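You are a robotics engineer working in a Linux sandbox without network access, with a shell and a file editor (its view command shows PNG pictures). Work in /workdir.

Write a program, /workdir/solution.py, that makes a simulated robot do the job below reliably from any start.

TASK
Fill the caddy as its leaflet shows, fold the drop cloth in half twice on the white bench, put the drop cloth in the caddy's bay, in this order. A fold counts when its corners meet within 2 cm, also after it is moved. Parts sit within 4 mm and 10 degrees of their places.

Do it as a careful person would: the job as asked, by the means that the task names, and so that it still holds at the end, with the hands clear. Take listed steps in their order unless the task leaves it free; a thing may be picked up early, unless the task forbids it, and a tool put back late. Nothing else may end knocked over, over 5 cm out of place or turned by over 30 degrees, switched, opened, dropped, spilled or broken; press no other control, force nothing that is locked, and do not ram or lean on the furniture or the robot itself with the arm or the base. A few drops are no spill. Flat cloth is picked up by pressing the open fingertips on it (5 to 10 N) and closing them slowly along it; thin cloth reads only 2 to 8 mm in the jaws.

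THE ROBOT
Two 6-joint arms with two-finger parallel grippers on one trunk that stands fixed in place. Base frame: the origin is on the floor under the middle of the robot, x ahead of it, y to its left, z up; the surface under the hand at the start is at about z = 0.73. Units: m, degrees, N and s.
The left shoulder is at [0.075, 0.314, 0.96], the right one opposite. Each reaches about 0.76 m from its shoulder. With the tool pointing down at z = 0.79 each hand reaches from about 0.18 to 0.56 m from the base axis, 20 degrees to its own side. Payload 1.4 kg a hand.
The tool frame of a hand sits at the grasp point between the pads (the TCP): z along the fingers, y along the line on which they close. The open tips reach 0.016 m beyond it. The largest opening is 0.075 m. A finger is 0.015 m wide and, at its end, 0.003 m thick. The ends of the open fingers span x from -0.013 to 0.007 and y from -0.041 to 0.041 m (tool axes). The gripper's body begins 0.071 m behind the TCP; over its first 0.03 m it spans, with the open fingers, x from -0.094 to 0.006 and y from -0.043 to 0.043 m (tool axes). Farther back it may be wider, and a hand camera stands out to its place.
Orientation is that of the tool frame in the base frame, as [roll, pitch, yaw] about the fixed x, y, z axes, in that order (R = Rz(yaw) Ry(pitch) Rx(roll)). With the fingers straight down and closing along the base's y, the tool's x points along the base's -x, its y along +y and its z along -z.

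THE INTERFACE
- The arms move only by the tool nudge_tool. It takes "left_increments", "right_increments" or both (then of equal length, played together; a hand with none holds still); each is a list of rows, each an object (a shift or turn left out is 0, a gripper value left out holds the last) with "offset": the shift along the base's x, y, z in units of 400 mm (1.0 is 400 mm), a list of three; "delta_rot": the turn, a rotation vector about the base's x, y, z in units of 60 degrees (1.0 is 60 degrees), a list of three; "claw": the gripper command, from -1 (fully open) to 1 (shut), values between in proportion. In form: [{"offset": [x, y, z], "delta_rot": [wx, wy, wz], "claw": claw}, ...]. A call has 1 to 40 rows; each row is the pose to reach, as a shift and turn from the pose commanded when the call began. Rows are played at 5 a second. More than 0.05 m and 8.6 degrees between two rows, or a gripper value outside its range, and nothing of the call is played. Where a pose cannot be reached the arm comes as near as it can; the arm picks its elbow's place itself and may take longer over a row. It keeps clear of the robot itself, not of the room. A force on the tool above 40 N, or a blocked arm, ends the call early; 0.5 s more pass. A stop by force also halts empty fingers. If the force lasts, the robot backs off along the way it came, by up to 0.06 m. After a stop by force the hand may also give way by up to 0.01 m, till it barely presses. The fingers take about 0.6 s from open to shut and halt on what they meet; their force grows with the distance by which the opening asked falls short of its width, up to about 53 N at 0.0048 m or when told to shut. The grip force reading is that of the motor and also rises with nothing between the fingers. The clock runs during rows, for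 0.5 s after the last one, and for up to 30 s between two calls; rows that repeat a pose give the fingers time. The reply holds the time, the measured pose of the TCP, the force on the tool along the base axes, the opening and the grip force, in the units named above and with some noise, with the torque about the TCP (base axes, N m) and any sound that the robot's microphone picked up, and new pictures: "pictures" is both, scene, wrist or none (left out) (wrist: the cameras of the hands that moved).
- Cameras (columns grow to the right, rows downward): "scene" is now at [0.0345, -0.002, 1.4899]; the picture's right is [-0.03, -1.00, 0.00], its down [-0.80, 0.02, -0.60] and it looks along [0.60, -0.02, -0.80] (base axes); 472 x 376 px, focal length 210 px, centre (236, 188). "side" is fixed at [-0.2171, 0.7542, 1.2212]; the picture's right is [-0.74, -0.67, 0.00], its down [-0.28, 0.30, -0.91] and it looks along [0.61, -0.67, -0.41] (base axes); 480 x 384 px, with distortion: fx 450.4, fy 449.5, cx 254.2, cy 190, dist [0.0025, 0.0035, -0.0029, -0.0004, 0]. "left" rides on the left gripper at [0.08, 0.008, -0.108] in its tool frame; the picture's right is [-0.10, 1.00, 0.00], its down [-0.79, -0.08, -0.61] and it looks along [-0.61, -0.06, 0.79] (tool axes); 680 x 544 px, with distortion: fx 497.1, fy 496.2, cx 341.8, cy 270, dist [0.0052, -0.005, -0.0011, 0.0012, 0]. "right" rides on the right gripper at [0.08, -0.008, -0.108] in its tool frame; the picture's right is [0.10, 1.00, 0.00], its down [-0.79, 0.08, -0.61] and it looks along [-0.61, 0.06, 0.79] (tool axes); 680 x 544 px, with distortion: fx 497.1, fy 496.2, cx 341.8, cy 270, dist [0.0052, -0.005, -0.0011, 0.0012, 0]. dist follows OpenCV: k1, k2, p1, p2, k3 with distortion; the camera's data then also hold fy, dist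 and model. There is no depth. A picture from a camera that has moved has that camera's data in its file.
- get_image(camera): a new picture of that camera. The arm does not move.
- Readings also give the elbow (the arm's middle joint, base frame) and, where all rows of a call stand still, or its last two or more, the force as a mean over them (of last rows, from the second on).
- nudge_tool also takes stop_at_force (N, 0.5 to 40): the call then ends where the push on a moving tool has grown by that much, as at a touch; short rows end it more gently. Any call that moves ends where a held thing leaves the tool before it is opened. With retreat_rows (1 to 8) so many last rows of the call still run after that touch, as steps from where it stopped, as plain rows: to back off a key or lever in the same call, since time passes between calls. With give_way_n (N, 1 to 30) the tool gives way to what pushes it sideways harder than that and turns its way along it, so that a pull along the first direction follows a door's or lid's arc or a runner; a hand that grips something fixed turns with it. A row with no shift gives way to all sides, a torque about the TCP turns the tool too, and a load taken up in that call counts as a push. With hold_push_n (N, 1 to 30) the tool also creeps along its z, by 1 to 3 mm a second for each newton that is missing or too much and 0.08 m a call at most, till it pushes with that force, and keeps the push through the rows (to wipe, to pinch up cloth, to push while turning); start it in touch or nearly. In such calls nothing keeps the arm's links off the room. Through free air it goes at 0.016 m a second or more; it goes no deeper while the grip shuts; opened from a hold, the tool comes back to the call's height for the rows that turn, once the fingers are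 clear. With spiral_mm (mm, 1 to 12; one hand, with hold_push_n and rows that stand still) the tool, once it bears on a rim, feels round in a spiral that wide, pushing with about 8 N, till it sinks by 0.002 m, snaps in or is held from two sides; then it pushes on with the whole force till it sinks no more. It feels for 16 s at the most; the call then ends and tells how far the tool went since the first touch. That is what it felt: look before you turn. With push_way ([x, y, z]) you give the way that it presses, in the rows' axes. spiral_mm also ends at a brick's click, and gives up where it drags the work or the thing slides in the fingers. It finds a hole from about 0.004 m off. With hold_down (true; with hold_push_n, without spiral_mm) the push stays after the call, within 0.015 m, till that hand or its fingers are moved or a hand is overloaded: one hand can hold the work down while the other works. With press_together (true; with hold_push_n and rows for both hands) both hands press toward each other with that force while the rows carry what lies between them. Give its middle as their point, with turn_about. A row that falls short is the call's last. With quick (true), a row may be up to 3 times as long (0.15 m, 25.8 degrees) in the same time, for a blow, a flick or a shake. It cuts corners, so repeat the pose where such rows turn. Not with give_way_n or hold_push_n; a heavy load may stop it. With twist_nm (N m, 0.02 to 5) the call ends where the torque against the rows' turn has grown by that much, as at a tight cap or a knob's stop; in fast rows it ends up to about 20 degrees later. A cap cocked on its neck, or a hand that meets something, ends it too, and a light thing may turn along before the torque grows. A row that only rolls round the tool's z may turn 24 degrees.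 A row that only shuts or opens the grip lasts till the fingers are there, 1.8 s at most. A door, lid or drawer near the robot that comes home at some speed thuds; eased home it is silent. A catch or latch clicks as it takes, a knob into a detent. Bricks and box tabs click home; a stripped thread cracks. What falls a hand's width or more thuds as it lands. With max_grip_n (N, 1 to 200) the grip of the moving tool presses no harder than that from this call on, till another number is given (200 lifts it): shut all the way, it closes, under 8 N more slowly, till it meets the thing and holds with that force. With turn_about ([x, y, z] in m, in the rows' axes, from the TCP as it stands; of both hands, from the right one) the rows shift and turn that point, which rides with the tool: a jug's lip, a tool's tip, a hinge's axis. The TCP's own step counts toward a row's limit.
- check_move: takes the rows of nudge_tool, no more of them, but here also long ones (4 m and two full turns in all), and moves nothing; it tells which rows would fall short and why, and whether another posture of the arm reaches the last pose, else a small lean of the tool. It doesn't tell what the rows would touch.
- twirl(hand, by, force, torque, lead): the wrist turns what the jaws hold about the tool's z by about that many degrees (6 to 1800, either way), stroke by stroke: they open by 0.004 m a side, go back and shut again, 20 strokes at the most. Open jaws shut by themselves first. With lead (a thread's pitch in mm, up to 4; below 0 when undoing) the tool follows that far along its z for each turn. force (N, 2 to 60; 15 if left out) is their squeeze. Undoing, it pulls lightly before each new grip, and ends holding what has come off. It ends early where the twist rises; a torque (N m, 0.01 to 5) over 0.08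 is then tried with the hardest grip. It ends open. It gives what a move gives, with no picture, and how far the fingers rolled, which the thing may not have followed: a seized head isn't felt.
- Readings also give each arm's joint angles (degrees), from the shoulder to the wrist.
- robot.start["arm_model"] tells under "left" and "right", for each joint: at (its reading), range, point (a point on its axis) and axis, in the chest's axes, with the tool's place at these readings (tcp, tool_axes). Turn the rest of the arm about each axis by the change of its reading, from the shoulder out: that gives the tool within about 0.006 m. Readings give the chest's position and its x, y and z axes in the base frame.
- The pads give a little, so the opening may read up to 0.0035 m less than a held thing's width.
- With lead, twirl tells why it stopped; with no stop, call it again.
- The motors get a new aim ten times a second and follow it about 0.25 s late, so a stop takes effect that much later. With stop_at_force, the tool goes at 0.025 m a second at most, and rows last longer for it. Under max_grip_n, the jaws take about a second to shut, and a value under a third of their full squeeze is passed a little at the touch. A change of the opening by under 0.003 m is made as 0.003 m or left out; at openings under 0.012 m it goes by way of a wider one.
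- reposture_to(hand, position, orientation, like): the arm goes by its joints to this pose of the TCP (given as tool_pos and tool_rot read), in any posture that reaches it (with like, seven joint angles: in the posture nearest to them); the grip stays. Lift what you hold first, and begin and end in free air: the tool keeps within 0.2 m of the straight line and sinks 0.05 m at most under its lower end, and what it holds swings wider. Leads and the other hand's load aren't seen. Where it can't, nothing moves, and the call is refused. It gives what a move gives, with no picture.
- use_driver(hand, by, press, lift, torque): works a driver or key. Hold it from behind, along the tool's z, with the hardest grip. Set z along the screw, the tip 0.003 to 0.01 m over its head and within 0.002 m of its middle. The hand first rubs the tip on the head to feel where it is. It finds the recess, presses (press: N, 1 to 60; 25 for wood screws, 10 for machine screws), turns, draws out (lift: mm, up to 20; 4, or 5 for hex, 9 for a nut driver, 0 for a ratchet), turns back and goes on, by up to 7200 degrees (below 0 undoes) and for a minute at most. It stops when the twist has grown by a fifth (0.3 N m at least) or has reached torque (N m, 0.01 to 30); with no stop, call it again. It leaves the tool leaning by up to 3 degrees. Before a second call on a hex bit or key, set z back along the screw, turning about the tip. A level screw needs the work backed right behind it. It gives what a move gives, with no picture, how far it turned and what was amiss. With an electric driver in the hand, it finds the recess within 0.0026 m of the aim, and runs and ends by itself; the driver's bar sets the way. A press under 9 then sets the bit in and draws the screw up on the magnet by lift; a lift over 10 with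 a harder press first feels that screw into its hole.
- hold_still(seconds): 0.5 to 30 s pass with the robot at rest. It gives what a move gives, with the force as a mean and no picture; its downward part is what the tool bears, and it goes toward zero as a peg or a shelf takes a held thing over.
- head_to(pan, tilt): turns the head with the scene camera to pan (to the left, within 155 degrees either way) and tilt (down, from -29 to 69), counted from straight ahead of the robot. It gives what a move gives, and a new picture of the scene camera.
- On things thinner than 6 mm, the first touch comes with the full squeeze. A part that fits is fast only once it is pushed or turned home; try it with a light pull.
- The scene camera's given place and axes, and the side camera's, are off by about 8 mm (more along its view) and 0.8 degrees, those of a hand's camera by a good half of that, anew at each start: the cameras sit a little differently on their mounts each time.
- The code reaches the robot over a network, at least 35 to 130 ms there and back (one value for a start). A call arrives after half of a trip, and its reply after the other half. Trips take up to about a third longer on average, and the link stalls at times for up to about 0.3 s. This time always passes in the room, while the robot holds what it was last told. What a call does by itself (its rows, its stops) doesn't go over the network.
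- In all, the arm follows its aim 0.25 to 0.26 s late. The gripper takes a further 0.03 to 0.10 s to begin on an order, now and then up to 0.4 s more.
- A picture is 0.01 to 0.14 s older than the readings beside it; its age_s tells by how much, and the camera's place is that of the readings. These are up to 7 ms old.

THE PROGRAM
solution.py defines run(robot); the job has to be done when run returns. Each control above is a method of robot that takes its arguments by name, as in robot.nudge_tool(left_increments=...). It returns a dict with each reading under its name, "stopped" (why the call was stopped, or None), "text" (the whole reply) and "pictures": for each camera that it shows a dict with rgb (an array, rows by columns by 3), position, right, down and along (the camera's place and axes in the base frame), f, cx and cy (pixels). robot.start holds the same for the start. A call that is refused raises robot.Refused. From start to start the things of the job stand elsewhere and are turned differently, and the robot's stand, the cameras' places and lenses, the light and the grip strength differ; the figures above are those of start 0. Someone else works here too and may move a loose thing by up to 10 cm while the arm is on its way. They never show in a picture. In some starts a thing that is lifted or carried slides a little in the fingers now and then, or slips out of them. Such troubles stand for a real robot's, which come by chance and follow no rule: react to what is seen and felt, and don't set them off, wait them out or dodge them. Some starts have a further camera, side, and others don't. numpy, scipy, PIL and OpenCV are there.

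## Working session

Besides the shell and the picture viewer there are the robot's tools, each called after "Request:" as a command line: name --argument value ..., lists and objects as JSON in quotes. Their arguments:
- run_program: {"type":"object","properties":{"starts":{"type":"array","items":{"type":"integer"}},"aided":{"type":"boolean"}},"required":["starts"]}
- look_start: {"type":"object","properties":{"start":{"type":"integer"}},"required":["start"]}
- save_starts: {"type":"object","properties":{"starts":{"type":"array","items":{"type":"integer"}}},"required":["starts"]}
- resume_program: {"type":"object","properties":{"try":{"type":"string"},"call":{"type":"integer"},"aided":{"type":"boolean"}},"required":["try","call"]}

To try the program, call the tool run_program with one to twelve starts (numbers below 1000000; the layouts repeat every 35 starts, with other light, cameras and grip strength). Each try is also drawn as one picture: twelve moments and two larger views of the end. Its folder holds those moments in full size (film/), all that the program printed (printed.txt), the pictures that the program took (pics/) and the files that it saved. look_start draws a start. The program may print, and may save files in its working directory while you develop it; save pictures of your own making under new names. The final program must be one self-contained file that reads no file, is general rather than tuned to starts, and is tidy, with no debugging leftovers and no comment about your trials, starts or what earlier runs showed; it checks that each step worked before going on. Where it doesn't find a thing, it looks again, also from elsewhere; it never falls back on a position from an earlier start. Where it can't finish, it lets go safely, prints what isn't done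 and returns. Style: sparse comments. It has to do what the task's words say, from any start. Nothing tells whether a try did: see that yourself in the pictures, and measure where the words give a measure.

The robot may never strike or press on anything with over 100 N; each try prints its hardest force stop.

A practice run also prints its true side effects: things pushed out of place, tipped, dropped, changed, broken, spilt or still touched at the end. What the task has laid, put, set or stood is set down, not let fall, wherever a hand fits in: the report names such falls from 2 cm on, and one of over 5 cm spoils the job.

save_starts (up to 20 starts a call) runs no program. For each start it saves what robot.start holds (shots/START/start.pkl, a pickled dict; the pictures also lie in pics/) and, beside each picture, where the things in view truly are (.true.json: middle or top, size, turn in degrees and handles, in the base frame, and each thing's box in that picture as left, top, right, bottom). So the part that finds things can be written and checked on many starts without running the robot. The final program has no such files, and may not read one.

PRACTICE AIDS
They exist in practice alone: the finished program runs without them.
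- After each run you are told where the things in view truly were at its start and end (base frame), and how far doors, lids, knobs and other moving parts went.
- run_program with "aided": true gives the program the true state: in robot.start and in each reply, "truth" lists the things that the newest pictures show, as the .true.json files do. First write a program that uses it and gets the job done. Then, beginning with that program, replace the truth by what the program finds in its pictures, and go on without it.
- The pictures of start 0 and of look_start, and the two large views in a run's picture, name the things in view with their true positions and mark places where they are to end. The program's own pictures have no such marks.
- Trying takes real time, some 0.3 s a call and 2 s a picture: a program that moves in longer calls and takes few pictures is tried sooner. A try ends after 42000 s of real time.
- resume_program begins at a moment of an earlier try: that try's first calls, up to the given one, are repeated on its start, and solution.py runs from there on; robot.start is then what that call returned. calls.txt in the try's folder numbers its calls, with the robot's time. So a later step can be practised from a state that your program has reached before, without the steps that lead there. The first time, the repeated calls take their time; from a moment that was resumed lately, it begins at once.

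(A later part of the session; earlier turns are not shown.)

```bash
cd /workdir; cat dev/report.py; cat dev/btable.py; python dev/btable.py 033 034 035 036
```

```text
ints = lambda a: str((1000 * np.asarray(a)).round().astype(int).tolist()).replace(' ', '')
tenths = lambda a: str((1000 * np.asarray(a)).round(1).tolist()).replace(' ', '')
def spread(c): return round(1000 * max(norm(p - q) for p in c for q in c))
def true_corners(w, cams=None):
    "corners in the program's frame, or None without aid"
    if not w.robot.truth or isinstance(w.robot, Fake): return None
    for c in cams or (('side',) if 'side' in w.robot.start['pictures'] else ('scene',)):
        w.robot.get_image(camera=c)
    return w.mine(np.array(w.robot.truth['drop cloth']['own_corners']))
def report(w, tag, *a):
    t = '%d t%.0f' % (w.robot.n, w.reply['time'])
    if tag == 'over':
        log('  ', t, 'over', [tenths((present(h)[0] - s) @ np.c_[level(x[0]), level(x[0] + pi / 2), UP]) for h, (s, x) in a[0].items()])
        if len(a[0]) == 1 and w.robot.truth and not isinstance(w.robot, Fake): w.robot.get_image(camera=next(iter(a[0])).name)
        return
    if tag == 'set':
        h, mark, seen, spot = a
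        return log('   >>', t, 'set', h.name[0], 'seen', None if seen is None else tenths(seen - spot), 'read', tenths(mark.local(present(h)[0]) - spot), 'F %.0f w %.1f' % (h.force[2], 1000 * h.width))
    if tag in ('led', 'bench', 'again', 'pinched') and w.robot.truth and not isinstance(w.robot, Fake): w.robot.get_image(camera='left')
    if tag == 'carried' and a[0] in (8, 12) and len(a[1]) == 2:
        (pl, al), (pr, ar) = present(w.left), present(w.right); u = unit(at_height(pr - pl, 0)); v = np.cross(UP, u); v *= np.sign(v @ (a[1][w.left][0][12] - a[1][w.left][0][8]))
        log('   STATE', a[0], np.r_[1000 * norm(pl - pr), 1000 * (pl - pr)[2], np.degrees([wrap(al[0] - bearing(u)), al[1:] @ u[:2], -al[1:] @ v[:2], wrap(ar[0] - bearing(-u)), -ar[1:] @ u[:2], -ar[1:] @ v[:2]])].round().astype(int).tolist())
    if tag == 'carried' and a[0] not in (3, 11, 12): return
    if tag == 'located' and w.robot.truth and not isinstance(w.robot, Fake): c = w.mine(np.array(w.robot.truth['drop cloth']['own_corners']))
    else: c = true_corners(w)
    widths = 'w ' + tenths([h.width for h in w.arms])
    if tag == 'located': w.mark = a[0]; widths = '%s %s share %.2f' % (type(a[0]).__name__, a[0].place, a[1])
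    if c is None: return log('   >>', t, tag, widths)
    if tag == 'located':
        loc = w.mark.local(c); kind = type(w.mark)
        if kind is Sheet: loc -= np.array([[-1, 1, 0], [-1, -1, 0], [1, -1, 0], [1, 1, 0]]) * [*Sheet.HALF, 0]
        if kind is Half: loc -= np.array([[0, 1, 0], [0, -1, 0], [0, -1, 0], [0, 1, 0]]) * [*Sheet.HALF, 0]
        log('   >>', t, tag, widths, tenths(loc[:, :2]), spread(c) if kind is Quarter else 'xo,e ' + tenths((loc[3] - loc[0] + loc[2] - loc[1])[:2] / 2) if kind is Half else ''); w.before = c
    elif tag in ('pinched', 'led'):
        log('   >>', t, tag, widths, 'moved', ints((c - w.before) @ w.mark.frame[1][:, :2])); w.before = c
    elif tag == 'corners':
        log('   >>', t, tag, a[0], widths, spread(c), ints((c - present(w.right)[0]) @ w.right.pose()[1])); w.robot.get_image(camera='right')
    elif tag == 'bay':
        log('   >>', t, 'BAY', spread(c), ints(w.world.caddy.local(c) - [0, .055, 0]))
    else:
        log('   >>', t, tag, a[0] if a else '', widths, spread(c), ints(c - c.mean(0)), 'z', ints(c[:, 2].min() - BENCH))
def gauge_on(w):
    if not w.robot.truth: return
    oc = np.array(w.first_truth['drop cloth']['own_corners']); true = Sheet([*oc.mean(0)[:2], bearing(oc[3] + oc[2] - oc[0] - oc[1])]); sh = Sheet(w.world.sheet.place)
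    w.mine = lambda p: sh.world(true.local(np.array(p)))
import glob,re,sys,json
rows=[]
for run in sys.argv[1:]:
  for f in sorted(glob.glob(f'/workdir/runs/{run}_start*/log.txt'),key=lambda f:int(f.split('start')[1].split('/')[0])):
    T=open(f).read()
    if 'located Half' not in T:continue
    head,_,T=T.rpartition('located Half');L=T.split('\n');m=re.search(r'(\[\[.*\]\])',L[0])
    if not m: continue
    c=json.loads(m[1]);xo=[c[3][0]-c[0][0],c[2][0]-c[1][0]];e=[c[3][1]-c[0][1],c[2][1]-c[1][1]]
    pin=[i for i,l in enumerate(L) if ' pinched ' in l]
    if not pin:continue
    sets=[l for l in L[:pin[0]] if 'set l' in l]
    mv=json.loads(re.search(r'moved (\S+)',L[pin[0]])[1]);w=json.loads(re.search(r' w (\S+)',L[pin[0]])[1])
    cl=[l for l in L[:pin[0]] if 'closed left' in l]
    print(run,'%2s'%f.split('start')[1].split('/')[0],'xo %4.1f %4.1f e %4.1f %4.1f'%(*xo,*e),'y0 %4.1f'%((c[0][1]+c[1][1])/2),'x0 %3.1f'%((c[0][0]+c[1][0])/2),'n',len(sets),sets and re.search(r'seen (\S+)',sets[-1])[1],sets and sets[-1].split(' F ')[1],cl and re.search(r'pitch \S+',cl[-1])[0],'| w',w[0],'top',mv[1][1]-mv[0][1],'bot',mv[2][1]-mv[3][1],'' if mv[2][1]-mv[3][1]>18 else 'MISS')
033  1 xo  4.4  3.9 e -0.7 -1.5 y0 -0.4 x0 3.1 n 2 [-1.4,-0.7,1.3] 12 w 40.6 pitch 13.6 | w 2.9 top 35 bot 35 
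033  2 xo  2.8  5.5 e -3.0 -2.5 y0  0.7 x0 5.5 n 3 [-4.5,-1.2,2.7] 11 w 40.9 pitch 21.4 | w 2.2 top 34 bot 7 MISS
033  3 xo  1.9  3.6 e -2.5 -3.7 y0 -0.7 x0 6.8 n 2 [2.5,-0.6,1.9] 13 w 39.8 pitch 14.3 | w 2.9 top 53 bot 39 
033  5 xo  5.4  5.3 e -2.7 -1.3 y0 -1.1 x0 3.7 n 1 [-0.1,-0.3,2.0] 10 w 40.9 pitch 22.0 | w 3.0 top 35 bot 33 
033  7 xo  5.8  3.0 e -0.8 -1.1 y0  0.5 x0 2.4 n 2 [-3.4,-0.3,1.5] 12 w 40.6 pitch 14.2 | w 2.9 top 35 bot 31 
033  8 xo  9.5  6.6 e -2.3 -1.3 y0  0.1 x0 3.8 n 1 [4.3,-0.8,2.4] 12 w 39.8 pitch 22.5 | w 2.8 top 37 bot 34 
033 10 xo -2.8  3.0 e -1.6 -2.7 y0 -12.8 x0 15.0 n 1 [-0.3,-0.7,2.2] 11 w 40.7 pitch 13.6 | w 3.0 top 16 bot 14 MISS
033 12 xo  6.0  3.8 e -1.9 -1.6 y0  0.5 x0 3.6 n 1 [1.5,0.8,2.8] 12 w 40.8 pitch 22.3 | w 3.0 top 36 bot 35 
033 13 xo  5.2  6.0 e -1.5 -2.0 y0  0.2 x0 3.5 n 3 [-1.9,0.7,1.8] 11 w 40.0 pitch 13.7 | w 3.0 top 34 bot 34 
033 15 xo  3.9  3.0 e -1.5 -1.0 y0 -0.8 x0 4.1 n 4 [0.1,0.3,2.9] 11 w 41.0 pitch 22.3 | w 3.0 top 35 bot 34 
033 16 xo  3.3  3.3 e -3.9 -3.9 y0  0.9 x0 1.8 n 1 [0.9,0.7,2.1] 11 w 41.0 pitch 14.0 | w 2.1 top 32 bot 13 MISS
033 19 xo  3.8  1.9 e -1.5 -2.5 y0  0.5 x0 3.9 n 3 [3.9,0.8,3.3] 11 w 40.0 pitch 22.1 | w 2.2 top 33 bot 10 MISS
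034  1 xo  1.8  4.0 e -4.1 -4.6 y0 -0.6 x0 3.6 n 7 [1.8,1.6,2.8] 12 w 40.6 pitch 27.6 | w 2.2 top 34 bot 6 MISS
034  2 xo 13.0  4.4 e -0.9 -0.7 y0  2.0 x0 3.8 n 3 [-1.4,-1.3,3.6] 11 w 40.9 pitch 27.1 | w 5.9 top 30 bot 30 
034  3 xo  6.9  6.0 e  1.2 -1.9 y0 -1.1 x0 8.1 n 1 [1.9,-1.0,3.1] 11 w 40.8 pitch 27.7 | w 6.0 top 35 bot 33 
034  5 xo  7.8  3.5 e  0.1  1.1 y0 -0.4 x0 4.2 n 2 [-0.8,-0.3,2.9] 12 w 40.9 pitch 27.3 | w 6.6 top 32 bot 29 
034  7 xo  4.6  2.4 e -3.9 -3.3 y0  2.3 x0 0.0 n 4 [-1.0,-1.4,2.2] 10 w 40.6 pitch 27.0 | w 2.2 top 37 bot 13 MISS
034  8 xo  0.4  4.0 e -4.3 -4.6 y0 -0.7 x0 4.2 n 2 [-0.8,-0.9,2.8] 12 w 40.0 pitch 27.7 | w 2.3 top 35 bot 31 
034 12 xo  7.0 -1.0 e  0.6  3.5 y0  0.1 x0 3.5 n 2 [-1.3,-0.4,2.4] 11 w 40.0 pitch 27.2 | w 4.0 top 39 bot 31 
034 13 xo 10.8  3.6 e -1.1 -0.4 y0 -0.9 x0 4.2 n 2 [-1.7,-0.5,2.9] 12 w 41.0 pitch 27.5 | w 6.0 top 40 bot 36 
034 15 xo  4.3  2.2 e -0.9 -0.4 y0 -0.8 x0 4.5 n 2 [-3.0,0.5,3.1] 15 w 40.7 pitch 27.6 | w 6.1 top 34 bot 33 
034 16 xo  8.8  0.9 e -3.4 -2.1 y0  3.5 x0 2.5 n 3 [1.0,0.7,2.8] 10 w 40.0 pitch 27.1 | w 3.9 top 38 bot 35 
034 19 xo 35.9 34.3 e -3.2 -1.9 y0  1.6 x0 3.1 n 3 [1.4,-1.2,2.8] 10 w 40.0 pitch 27.4 | w 2.4 top 38 bot 6 MISS
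035  0 xo  1.7  5.7 e -1.0 -2.2 y0  1.6 x0 3.3 n 2 [-1.5,-0.0,3.4] 14 w 40.5 pitch 28.0 | w 3.0 top 36 bot 37 
035  4 xo  4.9  5.5 e  1.0  1.8 y0 -3.4 x0 5.7 n 3 [-0.9,1.1,2.4] 12 w 40.0 pitch 27.4 | w 3.5 top 36 bot 31 
035  6 xo 22.7  7.7 e  6.5  6.7 y0  0.2 x0 4.2 n 1 [-2.4,0.2,3.0] 12 w 39.8 pitch 27.7 | w 2.0 top 32 bot 24 
035  9 xo  7.6  5.1 e  0.5 -0.7 y0  0.6 x0 6.3 n 1 [0.2,0.4,3.0] 11 w 40.6 pitch 26.7 | w 2.2 top 30 bot 5 MISS
035 10 xo  5.3  2.8 e  0.1 -1.1 y0 -3.1 x0 4.2 n 2 [-1.7,0.6,2.5] 10 w 39.9 pitch 27.0 | w 3.8 top 32 bot 33 
035 11 xo 18.6  5.0 e  4.8  5.0 y0 -1.1 x0 3.2 n 3 [-1.2,-0.2,2.8] 11 w 40.8 pitch 26.8 | w 2.0 top 35 bot 25 
035 18 xo 18.1 10.3 e  3.5  3.4 y0  0.3 x0 5.1 n 4 [-0.1,0.1,2.4] 11 w 40.8 pitch 27.3 | w 2.1 top 52 bot 9 MISS
036  1 xo  5.0  1.4 e  0.0  0.2 y0  0.1 x0 3.6 n 2 [-3.0,-0.3,2.5] 11 w 40.6 pitch 27.9 | w 2.9 top 34 bot 32 
036  2 xo  6.7  5.0 e -4.4 -3.3 y0  1.9 x0 6.2 n 2 [0.5,-0.2,2.9] 12 w 40.0 pitch 27.2 | w 2.2 top 33 bot 5 MISS
036  3 xo  9.9 12.8 e -1.7 -2.4 y0  0.9 x0 4.7 n 2 [-2.0,-0.3,3.0] 13 w 40.0 pitch 27.0 | w 6.0 top 31 bot 30 
036  5 xo  6.4  4.2 e  0.2  0.6 y0 -0.9 x0 3.9 n 4 [1.4,1.0,3.5] 23 w 39.9 pitch 23.3 | w 4.0 top 35 bot 33 
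036  7 xo 16.7  5.3 e  3.0  3.3 y0 -0.4 x0 1.4 n 3 [1.2,1.0,2.2] 11 w 41.0 pitch 27.4 | w 2.2 top 33 bot 9 MISS
036  8 xo  6.5  8.4 e -2.6 -3.2 y0 -1.6 x0 4.2 n 3 [0.0,-0.9,2.7] 13 w 40.7 pitch 27.5 | w 2.1 top 35 bot 26 
036 12 xo  6.0  3.8 e -2.0 -1.6 y0  0.2 x0 4.3 n 2 [-0.5,-0.2,2.8] 9 w 40.6 pitch 27.0 | w 2.2 top 32 bot 30 
036 13 xo  8.5  5.0 e -1.2 -0.6 y0  0.7 x0 3.5 n 1 [1.8,1.0,2.5] 15 w 40.8 pitch 27.9 | w 3.2 top 34 bot 33 
036 15 xo  8.0  5.8 e -0.9 -0.4 y0 -1.2 x0 4.0 n 3 [3.3,-0.9,3.1] 12 w 41.0 pitch 27.8 | w 5.7 top 37 bot 33 
036 18 xo  8.0  8.0 e -0.3 -0.3 y0 -0.5 x0 4.3 n 2 [0.8,0.7,2.8] 11 w 39.9 pitch 27.5 | w 6.6 top 32 bot 33 
036 19 xo 58.8  4.5 e 21.8 24.6 y0 -1.0 x0 4.3 n 2 [0.6,-0.0,3.1] 11 w 40.0 pitch 27.2 | w 1.9 top 33 bot 3 MISS
```

```bash
cd /workdir; cat src/b_arm.py; cat src/f_hands.py; wc src/*
```

```text
class Arm:
    """One arm: its calibration, and commands that lead each joint by its friction lag."""

    def __init__(self, name, start):
        self.name = name
        self.side = 1 if name == 'left' else -1
        self.base = np.array([0.06, 0.3 * self.side, 0])
        self.offsets, self.shift, self.tilt = np.zeros(6), np.zeros(3), np.zeros(3)
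        self.read(start)
        self.aim = self.q.copy()
        self.opening = OPEN
        self.lag = np.stack([np.zeros(6), radians([0.25, 1.1, 0.8, 0.6, 0.7, 0.7])], 1)
        self.lag_cov = np.tile(np.diag(radians([0.3, 0.25]) ** 2), (6, 1, 1))
        camera = start['pictures'][name]
        p, R = forward(self.base, self.q)[:2]
        self.eye = R.T @ (camera['position'] - p), R.T @ camera_axes(camera)
        self.attempt, self.failures, self.shyness = None, [], 0

    @contextmanager
    def wary(self):
        """If the step fails, keep away from the pose that was attempted, and from the trunk if the arm was stopped."""
        try:
            yield
        except Trouble as trouble:
            log('TROUBLE', trouble)  #D
            self.failures.append(self.attempt)
            self.shyness += 0.005 * isinstance(trouble, Blocked)

    def take_heart(self):
        self.failures, self.shyness = [], 0

    def read(self, reply):
        R = Rotation.from_euler('xyz', reply[self.name + '_tool_rot'], degrees=True).as_matrix()
        self.q = inverse(self.base, np.array(reply[self.name + '_tool_pos']), R)
        self.width = reply[self.name + '_width']
        self.force = np.array(reply[self.name + '_contact_force'])

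    @property
    def mount(self):
        """The shift and turn by which the whole arm is off."""
        pivot, R = self.base + 0.96 * UP, turn(self.tilt + [0.002 * self.side, -0.015, 0])
        return pivot - R @ pivot + self.shift, R

    def chain(self, q=None):
        """Like forward, but as the arm truly stands."""
        origin, M = self.mount
        p, R, points, axes = forward(self.base, (self.q if q is None else q) + self.offsets)
        return p @ M.T + origin, M @ R, points @ M.T + origin, axes @ M.T

    def pose(self, q=None):
        return self.chain(q)[:2]

    def joints(self, p, R):
        origin, M = self.mount
        return inverse(self.base, (p - origin) @ M, M.T @ R) - self.offsets

    def slack(self, p, R):
        """How far the joints stay from their limits, in radians; negative out of reach."""
        return margins(self.joints(p, R)).min(-1)

    def jacobian(self, point):
        """How a point that rides with the tool moves with each joint."""
        _, _, origins, axes = self.chain()
        return np.cross(axes, point - origins).T

    def raised(self, p, R, z):
        """The pose lifted to at least that height, and drawn in as far as the reach demands."""
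        if z <= p[2]:
            return p, R
        points = at_height(p, z) - np.outer(np.arange(0, 0.15, 0.005), level(bearing(p - self.base)))
        return points[np.argmax(self.slack(points, R) > 0.03)], R

    def line(self, poses, start=None):
        """Joint path along straight lines through the poses."""
        q = self.q if start is None else start
        path, (p0, R0) = [q[None]], self.pose(q)
        for p, R in poses:
            w = turn_of(R @ R0.T)
            t = np.linspace(0, 1, 2 + int(max(norm(p - p0) / 0.01, norm(w) / 0.04)))[1:, None]
            path.append(self.joints(p0 + t * (p - p0), turn(t * w) @ R0))
            p0, R0 = p, R
        return self.checked(np.vstack(path))

    def arc(self, pose, start=None):
        """Joint path that turns all joints evenly."""
        q, goal = self.q if start is None else start, self.joints(*pose)
        return self.checked(np.linspace(q, goal, 2 + int(np.abs(goal - q).max() / 0.03)))

    def checked(self, path):
        if (margins(path[1:]) + [0, 0, 0.2, 0, 0, 0]).min() < -0.07:
            raise Trouble(f'the {self.name} hand cannot reach')
        return path

    def effort(self, path):
        """Progress along a joint path, in rows at full speed."""
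        p, R = forward(self.base, path)[:2]
        shifts, turns = norm(np.diff(p, axis=0), axis=1), norm(turn_of(R[1:] @ R[:-1].mT), axis=1)
        return np.r_[0, np.cumsum(np.maximum(shifts / 0.04, turns / 0.125) + 1e-6)]

    def lead(self, path):
        """Commands that drag the joints along the path."""
        middle, half = self.lag.T
        aims, aim, q = [], self.aim, self.q
        for goal in path:
            moving = np.abs(goal - q) > 0.08 * half + radians(0.02)
            aim = np.where(moving, goal + middle + half * np.sign(goal - q), aim)
            q = np.where(moving, goal, q)
            aims.append(np.clip(aim, JOINT_LOW, JOINT_HIGH))
        return aims

    def pushing(self, force):
        """The command with which the fingertips press with this force where they are."""
        p, R, origins, axes = forward(self.base, self.q + self.offsets)
        give = np.cross(axes, p + 0.014 * R[:, 2] - origins) @ force / STIFFNESS
        middle, half = self.lag.T
        return self.q + middle + give + np.clip(give, -half, half)

    def learn(self, before, aims):
        """Update each joint's dead band from the lag that is left after a free move."""
        middle, half = self.lag.T
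        if np.abs(self.aim - self.q - middle).max() > radians(5):
            return
        q, way = before, np.zeros(6)
        for aim in aims:
            dragged = np.clip(q, aim - middle - half, aim - middle + half)
            way = np.where(np.abs(dragged - q) > 1e-4, np.sign(dragged - q), way)
            q = dragged
        for j in np.flatnonzero(way):
            h = np.array([1, way[j]])
            travel = min(np.abs(self.q - before).max(), 0.5)
            cov = self.lag_cov[j] + np.diag(radians([0.3, 0.15]) ** 2) * (travel + 0.02)
            gain = cov @ h / (h @ cov @ h + radians(0.15) ** 2)
            self.lag[j] += gain * (self.aim[j] - self.q[j] - h @ self.lag[j])
            self.lag_cov[j] = cov - np.outer(gain, h @ cov)
        self.lag[:, 1] = np.clip(self.lag[:, 1], radians(0.1), radians(2))
        self.lag[:, 0] = np.clip(self.lag[:, 0], *(self.aim - self.q + np.outer([-1.2, 1.2], self.lag[:, 1])))

    def forget_aim(self):
        """The robot has reset its command to about where the arm is."""
        self.aim = self.q.copy()
        self.lag[:, 0] = 0
        self.lag_cov[:] = np.diag(radians([0.6, 0.1]) ** 2)


def camera_axes(picture):
    u, _, vt = np.linalg.svd(np.c_[picture['right'], picture['down'], picture['along']])
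    return u @ vt


class Body:
    """Plays joint paths on the robot."""

    def __init__(self, robot):
        self.robot = robot
        self.left, self.right = self.arms = Arm('left', robot.start), Arm('right', robot.start)
        self.reply = robot.start

    def call(self, control, **arguments):
        self.reply = getattr(self.robot, control)(**arguments)
        for arm in self.arms:
            arm.read(self.reply)
        return self.reply

    def send(self, aims, openings=None, **options):
        """One call through the commanded joint angles; steps that are too long are split."""
        poses = {arm: [forward(arm.base, q)[:2] for q in [arm.aim, *aims[arm]]] for arm in aims}
        count = len(next(iter(aims.values())))
        widths = {arm: np.r_[arm.opening, np.broadcast_to((openings or {}).get(arm, arm.opening), count)] for arm in aims}
        rows = {arm: [] for arm in aims}
        for i in range(count):
            steps = {arm: (way[i + 1][0] - way[i][0], turn_of(way[i + 1][1] @ way[i][1].T)) for arm, way in poses.items()}
            parts = 1 + int(max(max(norm(d) / 0.049, norm(w) / 0.147) for d, w in steps.values()))
            for arm, (d, w) in steps.items():
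                p, R = poses[arm][i]
                rows[arm] += [(p + t * d, turn(t * w) @ R, widths[arm][i + 1]) for t in np.arange(1, parts + 1) / parts]
        origin = {arm: poses[arm][0] for arm in aims}
        total = len(next(iter(rows.values())))
        for first in range(0, total, 40):
            arguments = dict(options)
            if first + 40 < total:
                arguments.pop('pictures', None)
            for arm in aims:
                p0, R0 = origin[arm]
                arguments[arm.name + '_increments'] = [
                    {'offset': ((p - p0) / 0.4).tolist(), 'delta_rot': (turn_of(R @ R0.T) * 3 / pi).tolist(),
                     'claw': float(np.clip(1 - 2 * width / OPEN, -1, 1))} for p, R, width in rows[arm][first:first + 40]]
                origin[arm] = rows[arm][first:first + 40][-1][:2]
            reply = self.call('nudge_tool', **arguments)
            short = [arm for arm in aims if reply['stopped'] or f'{arm.name} hand out of reach' in reply['text']]
            for arm in aims:
                arm.aim, arm.opening = aims[arm][-1], widths[arm][-1]
            for arm in short:
                arm.forget_aim()
            if short:
                return False
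        return True

    def move(self, paths, speed=1.0, openings=None, free=True, rest=0, **options):
        """Run joint paths together, easing in and out. False if the robot stopped short."""
        efforts = {arm: arm.effort(path) for arm, path in paths.items()}
        length = max(effort[-1] for effort in efforts.values()) / speed
        pace = [1.0]
        while sum(pace) < length:
            i = np.arange(len(pace) + 1)
            pace = np.minimum(1, np.minimum(0.5 * (i + 1), 0.25 * 2.0 ** i[::-1]))
        t = np.r_[np.cumsum(pace) / sum(pace), np.ones(rest)]
        before = {arm: arm.q for arm in paths}
        aims = {arm: arm.lead(np.stack([np.interp(t * efforts[arm][-1], efforts[arm], joint) for joint in path.T], 1))
                for arm, path in paths.items()}
        done = self.send(aims, openings, **options)
        if done and free:
            for arm in paths:
                arm.learn(before[arm], aims[arm])
        return done

    def reach(self, goals, within=0.002, tries=3, speed=0.5, **options):
        """Straight to the goal poses, then correct what is left."""
        for _ in range(tries):
            if not self.move({arm: arm.line([pose]) for arm, pose in goals.items()}, speed, **options):
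                return False
            goals = {arm: (p, R) for arm, (p, R) in goals.items()
                     if norm(arm.pose()[0] - p) > within or norm(turn_of(arm.pose()[1] @ R.T)) > 10 * within}
            if not goals:
                break
        return True

    def inch(self, arm, *steps, free=True, **options):
        """Turn a few joints by these steps in turn, while their friction holds the others."""
        middle, half = arm.lag.T
        before, q, aims = arm.q, arm.q, []
        for step in steps:
            rows = 2 + int(np.abs(step).max() / 0.015)
            aims += list(q + middle + half * np.sign(step) + np.outer(np.arange(1, rows + 1) / rows, step))
            q = q + step
        done = self.send({arm: aims + aims[-1:]}, **options)
        if done and free:
            arm.learn(before, aims)
        return done

    def ease(self, *arms):
        """Stop pushing, without moving."""
        return self.send({arm: [arm.q + arm.lag[:, 0]] * 2 for arm in arms})

    def grip(self, openings, rows=1, **options):
        """Change the openings evenly over some rows while the arms stand still."""
        ramps = {arm: np.linspace(min(arm.opening, arm.width) if width < arm.width else arm.width, width, rows + 1)[1:]
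                 for arm, width in openings.items()}
        return self.send({arm: [arm.aim] * rows for arm in openings}, ramps, **options)


class Worker(Body):
    """Moves about the bench and looks at it."""

    def __init__(self, robot):
        super().__init__(robot)
        self.world = None

    def picture(self, arm):
        """What the arm's camera shows now."""
        pictures = self.reply.get('pictures') or {}
        if arm.name not in pictures:
            pictures = self.robot.get_image(camera=arm.name)['pictures']
        return View(pictures[arm.name], arm).hide_gripper()

    def look_round(self, pan, tilt):
        return View(self.call('head_to', pan=pan, tilt=tilt)['pictures']['scene'])

    def parking(self, arm):
        out = radians(72) * arm.side
        return at_height(arm.base + 0.33 * level(out), 0.98), hand_frame(out, 0.1)

    def route(self, arm, pose, load=None, start=None):
        """The lowest joint path to the pose that keeps clear of everything."""
        spheres = hand_spheres(max(arm.opening, arm.width))
        spheres = spheres if load is None else np.vstack([spheres, load.spheres()])
        skip = () if load is None else (load.name,)
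        start = arm.q if start is None else start
        ends = arm.pose(start), pose
        best = -1, None
        for z in np.arange(min(ends[0][0][2], pose[0][2]), 1.02, 0.025):
            over = [arm.raised(p, R, z) for p, R in ends]
            try:
                rise = arm.line(over[:1], start)
                across = arm.arc(over[1], rise[-1])
                path = np.vstack([rise, across, arm.line([pose], across[-1])])
            except Trouble:
                continue
            p, R = arm.pose(path)
            wanted = np.minimum(0.02, 0.25 * np.minimum(norm(p - p[0], axis=1), norm(p - p[-1], axis=1)))
            margins = self.world.clearance(spheres, p, R, skip) - wanted, 4 * (trunk_clearance(arm, spheres, p, R) - 0.4 * wanted)
            margin = min(m.min() - min(0, m[0], m[-1]) for m in margins)
            best = max(best, (margin, path), key=lambda option: option[0])
            if margin >= -0.001:
                break
        if best[0] < -0.015:
            raise Trouble(f'no free way for the {arm.name} hand')
        return best[1]

    def detour(self, arm, pose, other):
        """A joint path to the pose that also keeps clear of the other arm."""
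        best = -1, None
        for back in (0, 0.09, 0.18, 0.24):
            via = pose[0] + back * (0.3 * UP - level(bearing(pose[0] - arm.base))), pose[1]
            if trunk_clearance(arm, hand_spheres(OPEN), *via) < 0.012:
                via = pose[0] + back * (0.3 * UP + arm.side * NORTH), pose[1]
            with suppress(Trouble):
                path = self.route(arm, via)
                path = np.vstack([path, arm.line([pose], path[-1])])
                best = max(best, (arms_gap({arm: path, other: other.q}, 0.05).min(), path), key=lambda option: option[0])
            if best[0] > 0.018:
                break
        log('   GAPS sidle %.3f back %.2f' % (best[0], back))  #D
        if best[0] < 0.005:
            raise Trouble(f'the {other.name} arm is in the way')
        return best[1]

    def travel(self, goals, load=None, speed=1.0, stay=False, **options):
        """An idle arm makes way, unless it holds something or is to stay."""
        paths = {arm: self.route(arm, pose, load) for arm, pose in goals.items()}
        for idle in set(self.arms) - set(goals):
            if stay or idle.opening == 0:
                paths = {arm: self.detour(arm, pose, idle) for arm, pose in goals.items()}
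            elif arms_gap({**paths, idle: idle.q}, OPEN).min() < 0.06:
                self.move({idle: self.route(idle, self.parking(idle))})
        self.move(paths, speed, **options)
        for arm, (p, _) in goals.items():
            if norm(arm.pose()[0] - p) > 0.03:
                raise Blocked(f'the {arm.name} hand was stopped on its way')

    def park(self, *arms):
        away = {arm: self.parking(arm) for arm in arms if norm(arm.pose()[0] - self.parking(arm)[0]) > 0.05}
        if away:
            self.travel(away)

    def viewpoint(self, arm, target, distance, swing, pitch, lowest=0.9, row=130):
        """The usable pose nearest to one that shows target in that row, swing degrees off the arm's direction."""
        swings, pitches, distances = (a.ravel() for a in np.meshgrid(
            np.arange(-60, 61, 15), np.arange(-25, 46, 10), np.arange(-0.09, 0.16, 0.03)))
        R = hand_frame(bearing(target - arm.base) + radians(swing + swings), radians(pitches))
        ray = R @ arm.eye[1] @ unit(np.array([0, (row - 270) / 497, 1]))
        p = target - ray * (distance + distances)[:, None] - R @ arm.eye[0]
        cost = np.abs(swings) / 30 + np.abs(pitches - pitch) / 20 + np.abs(distances) / 0.05
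        cost += 100 * ((arm.slack(p, R) < 0.08) | (p[:, 2] < lowest) | (trunk_clearance(arm, hand_spheres(OPEN), p, R) < 0.02))
        cost += 100 * (self.world.clearance(hand_spheres(OPEN), p, R) < 0.03) + 100 * (np.abs(bearing(p - arm.base)) > 1.6)
        best = cost.argmin()
        return (p[best], R[best]) if cost[best] < 100 else None

    def overview(self):
        """Rough places of caddy, board and cloth from the head camera."""
        self.move({arm: arm.arc(self.parking(arm)) for arm in self.arms}, openings={arm: OPEN for arm in self.arms})
        for pan, tilt in ((0, 56), (-12, 50), (12, 62)):
            view = self.look_round(pan, tilt)
            found = [find_landmark(Caddy([0.47, -0.35, 0]), view, radians(np.arange(0, 360, 6))),
                     find_landmark(Board([0.42, 0.28, 0]), view, radians(np.arange(-180, 0, 6))),
                     find_landmark(Sheet([0.45, 0.05, 0]), view, radians(np.arange(-24, 25, 4)))]
            if min(share for _, share in found) > 0.35:
                return World(*(mark for mark, _ in found), self.arms)
        raise Trouble('caddy, board and cloth were not all found')

    def look_down(self):
        """Pictures of the landmarks from high up and from many sides, with the postures."""
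        world = self.world
        holes, board, sheet = world.caddy.world([0, -0.12, 0.02]), world.board.frame[0], world.sheet
        wishes = {self.left: [(board + [-0.06, 0, 0], 0.42, 0, -15), (board + [-0.14, 0.02, 0], 0.36, 10, -25),
                              (board + [0.03, 0.03, 0], 0.36, 50, -5), (board + [0.17, 0.02, 0], 0.36, 0, -15),
                              (board + [0.13, 0, 0], 0.32, -50, 5), (board + [0.1, -0.03, 0], 0.3, 30, 25),
                              (sheet.world([0.08, 0.05, 0]), 0.34, 0, 25), (sheet.world([-0.13, 0.12, 0]), 0.33, -30, 5)],
                  self.right: [(holes, 0.36, 0, -5), (holes, 0.26, -45, 5), (holes, 0.22, 0, 35), (holes, 0.24, 45, 15),
                               (sheet.world([-0.1, -0.08, 0]), 0.33, 20, 5), (sheet.world([0.1, -0.08, 0]), 0.32, -20, 25),
                               (holes, 0.2, 15, -15), (world.caddy.frame[0], 0.36, -15, 15)]}
        shots = {arm: [] for arm in self.arms}
        for pair in zip(*wishes.values()):
            goals = {arm: self.viewpoint(arm, *wish) or self.parking(arm) for arm, wish in zip(wishes, pair)}
            if goals[self.left][0][1] - goals[self.right][0][1] < 0.25:
                goals[self.right] = self.parking(self.right)
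            self.move({arm: arm.arc(pose) for arm, pose in goals.items()}, rest=1, pictures='wrist')
            for arm in goals:
                shots[arm].append((self.reply['pictures'][arm.name], arm.q))
        return shots

    def look_across(self):
        """Low pictures from where each arm reaches over to the other's side."""
        world, views = self.world, []
        for arm, mark in ((self.right, world.board), (self.left, world.caddy)):
            for x, y, pitch, swing in ((0.3, 0.02, 0.4, 0.4), (0.35, 0.08, 0.6, 0)):
                p = np.array([x, 0.5 * world.sheet.place[1] - 0.02 - y * arm.side, 0.875])
                heading = bearing(p - arm.base)
                heading += np.clip(wrap(bearing(mark.frame[0] - p) - heading), -swing, swing)
                with suppress(Trouble):
                    self.travel({arm: (p, hand_frame(heading, pitch))}, rest=1, pictures='wrist')
                    views.append(self.picture(arm))
        return views

    def refine(self, sightings, views):
        """Adjust all to these sightings, and then to ever closer ones in the views."""
        world = self.world
        for scale in (20, 6, 2):
            adjust(sightings, self.arms, world.landmarks, scale)
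        for reach in (5, 3, 2):
            sightings = [s for view in views for s in sight(view, world.landmarks, reach)]
            adjust(sightings, self.arms, world.landmarks, reach / 4)
        world.parts = {i: world.brush_at_home(i) for i in range(3)}
        return sightings

    def survey(self):
        """Calibrate both arms on the landmarks. Gives the left hand's pictures from above."""
        world, views, sightings = self.world, [], []
        for (arm, shots), mark in zip(self.look_down().items(), (world.board, world.caddy)):
            if not calibrate_eye(arm, [picture for picture, _ in shots]):
                raise Trouble(f'the {arm.name} camera does not show its fingers')
            own = [View(picture, arm, q).hide_gripper() for picture, q in shots]
            if calibrate_arm(arm, own, mark) < 150:
                raise Trouble(f'the {arm.name} camera does not show its landmark')
            sheet = sweep(world.sheet, own, 0.04, 0.004, radians(np.arange(-4, 5)), 4)[0][1]
            sightings += [s for view in own for s in sight(view, [mark])]
            sightings += [(view, world.sheet, *rest) for view in own for _, _, *rest in sight(view, [sheet], 5)]
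            views += own
        sightings = self.refine(sightings, views)
        low = [view for view in self.look_across() if lock_on(view, world.landmarks, 35)]
        log('low views', len(low))  #D
        self.refine(sightings + [s for view in low for s in sight(view, world.landmarks)], views + low)
        return [view for view in views if view.arm is self.left]
   120    535   3921 src/a_base.py
   250   1453  11674 src/b_arm.py
   193   1164   9484 src/c_view.py
   299   1887  14841 src/d_marks.py
   171   1053   8255 src/e_world.py
   174   1173  10069 src/f_hands.py
   293   2229  16879 src/g_parts.py
   145   1080   7611 src/h_grasp.py
   348   2179  19156 src/i_fill.py
   141   1044   8059 src/p_cloth.py
   260   1904  15391 src/q_fold.py
    51    198   1900 src/r_job.py
  2445  15899 127240 total
```

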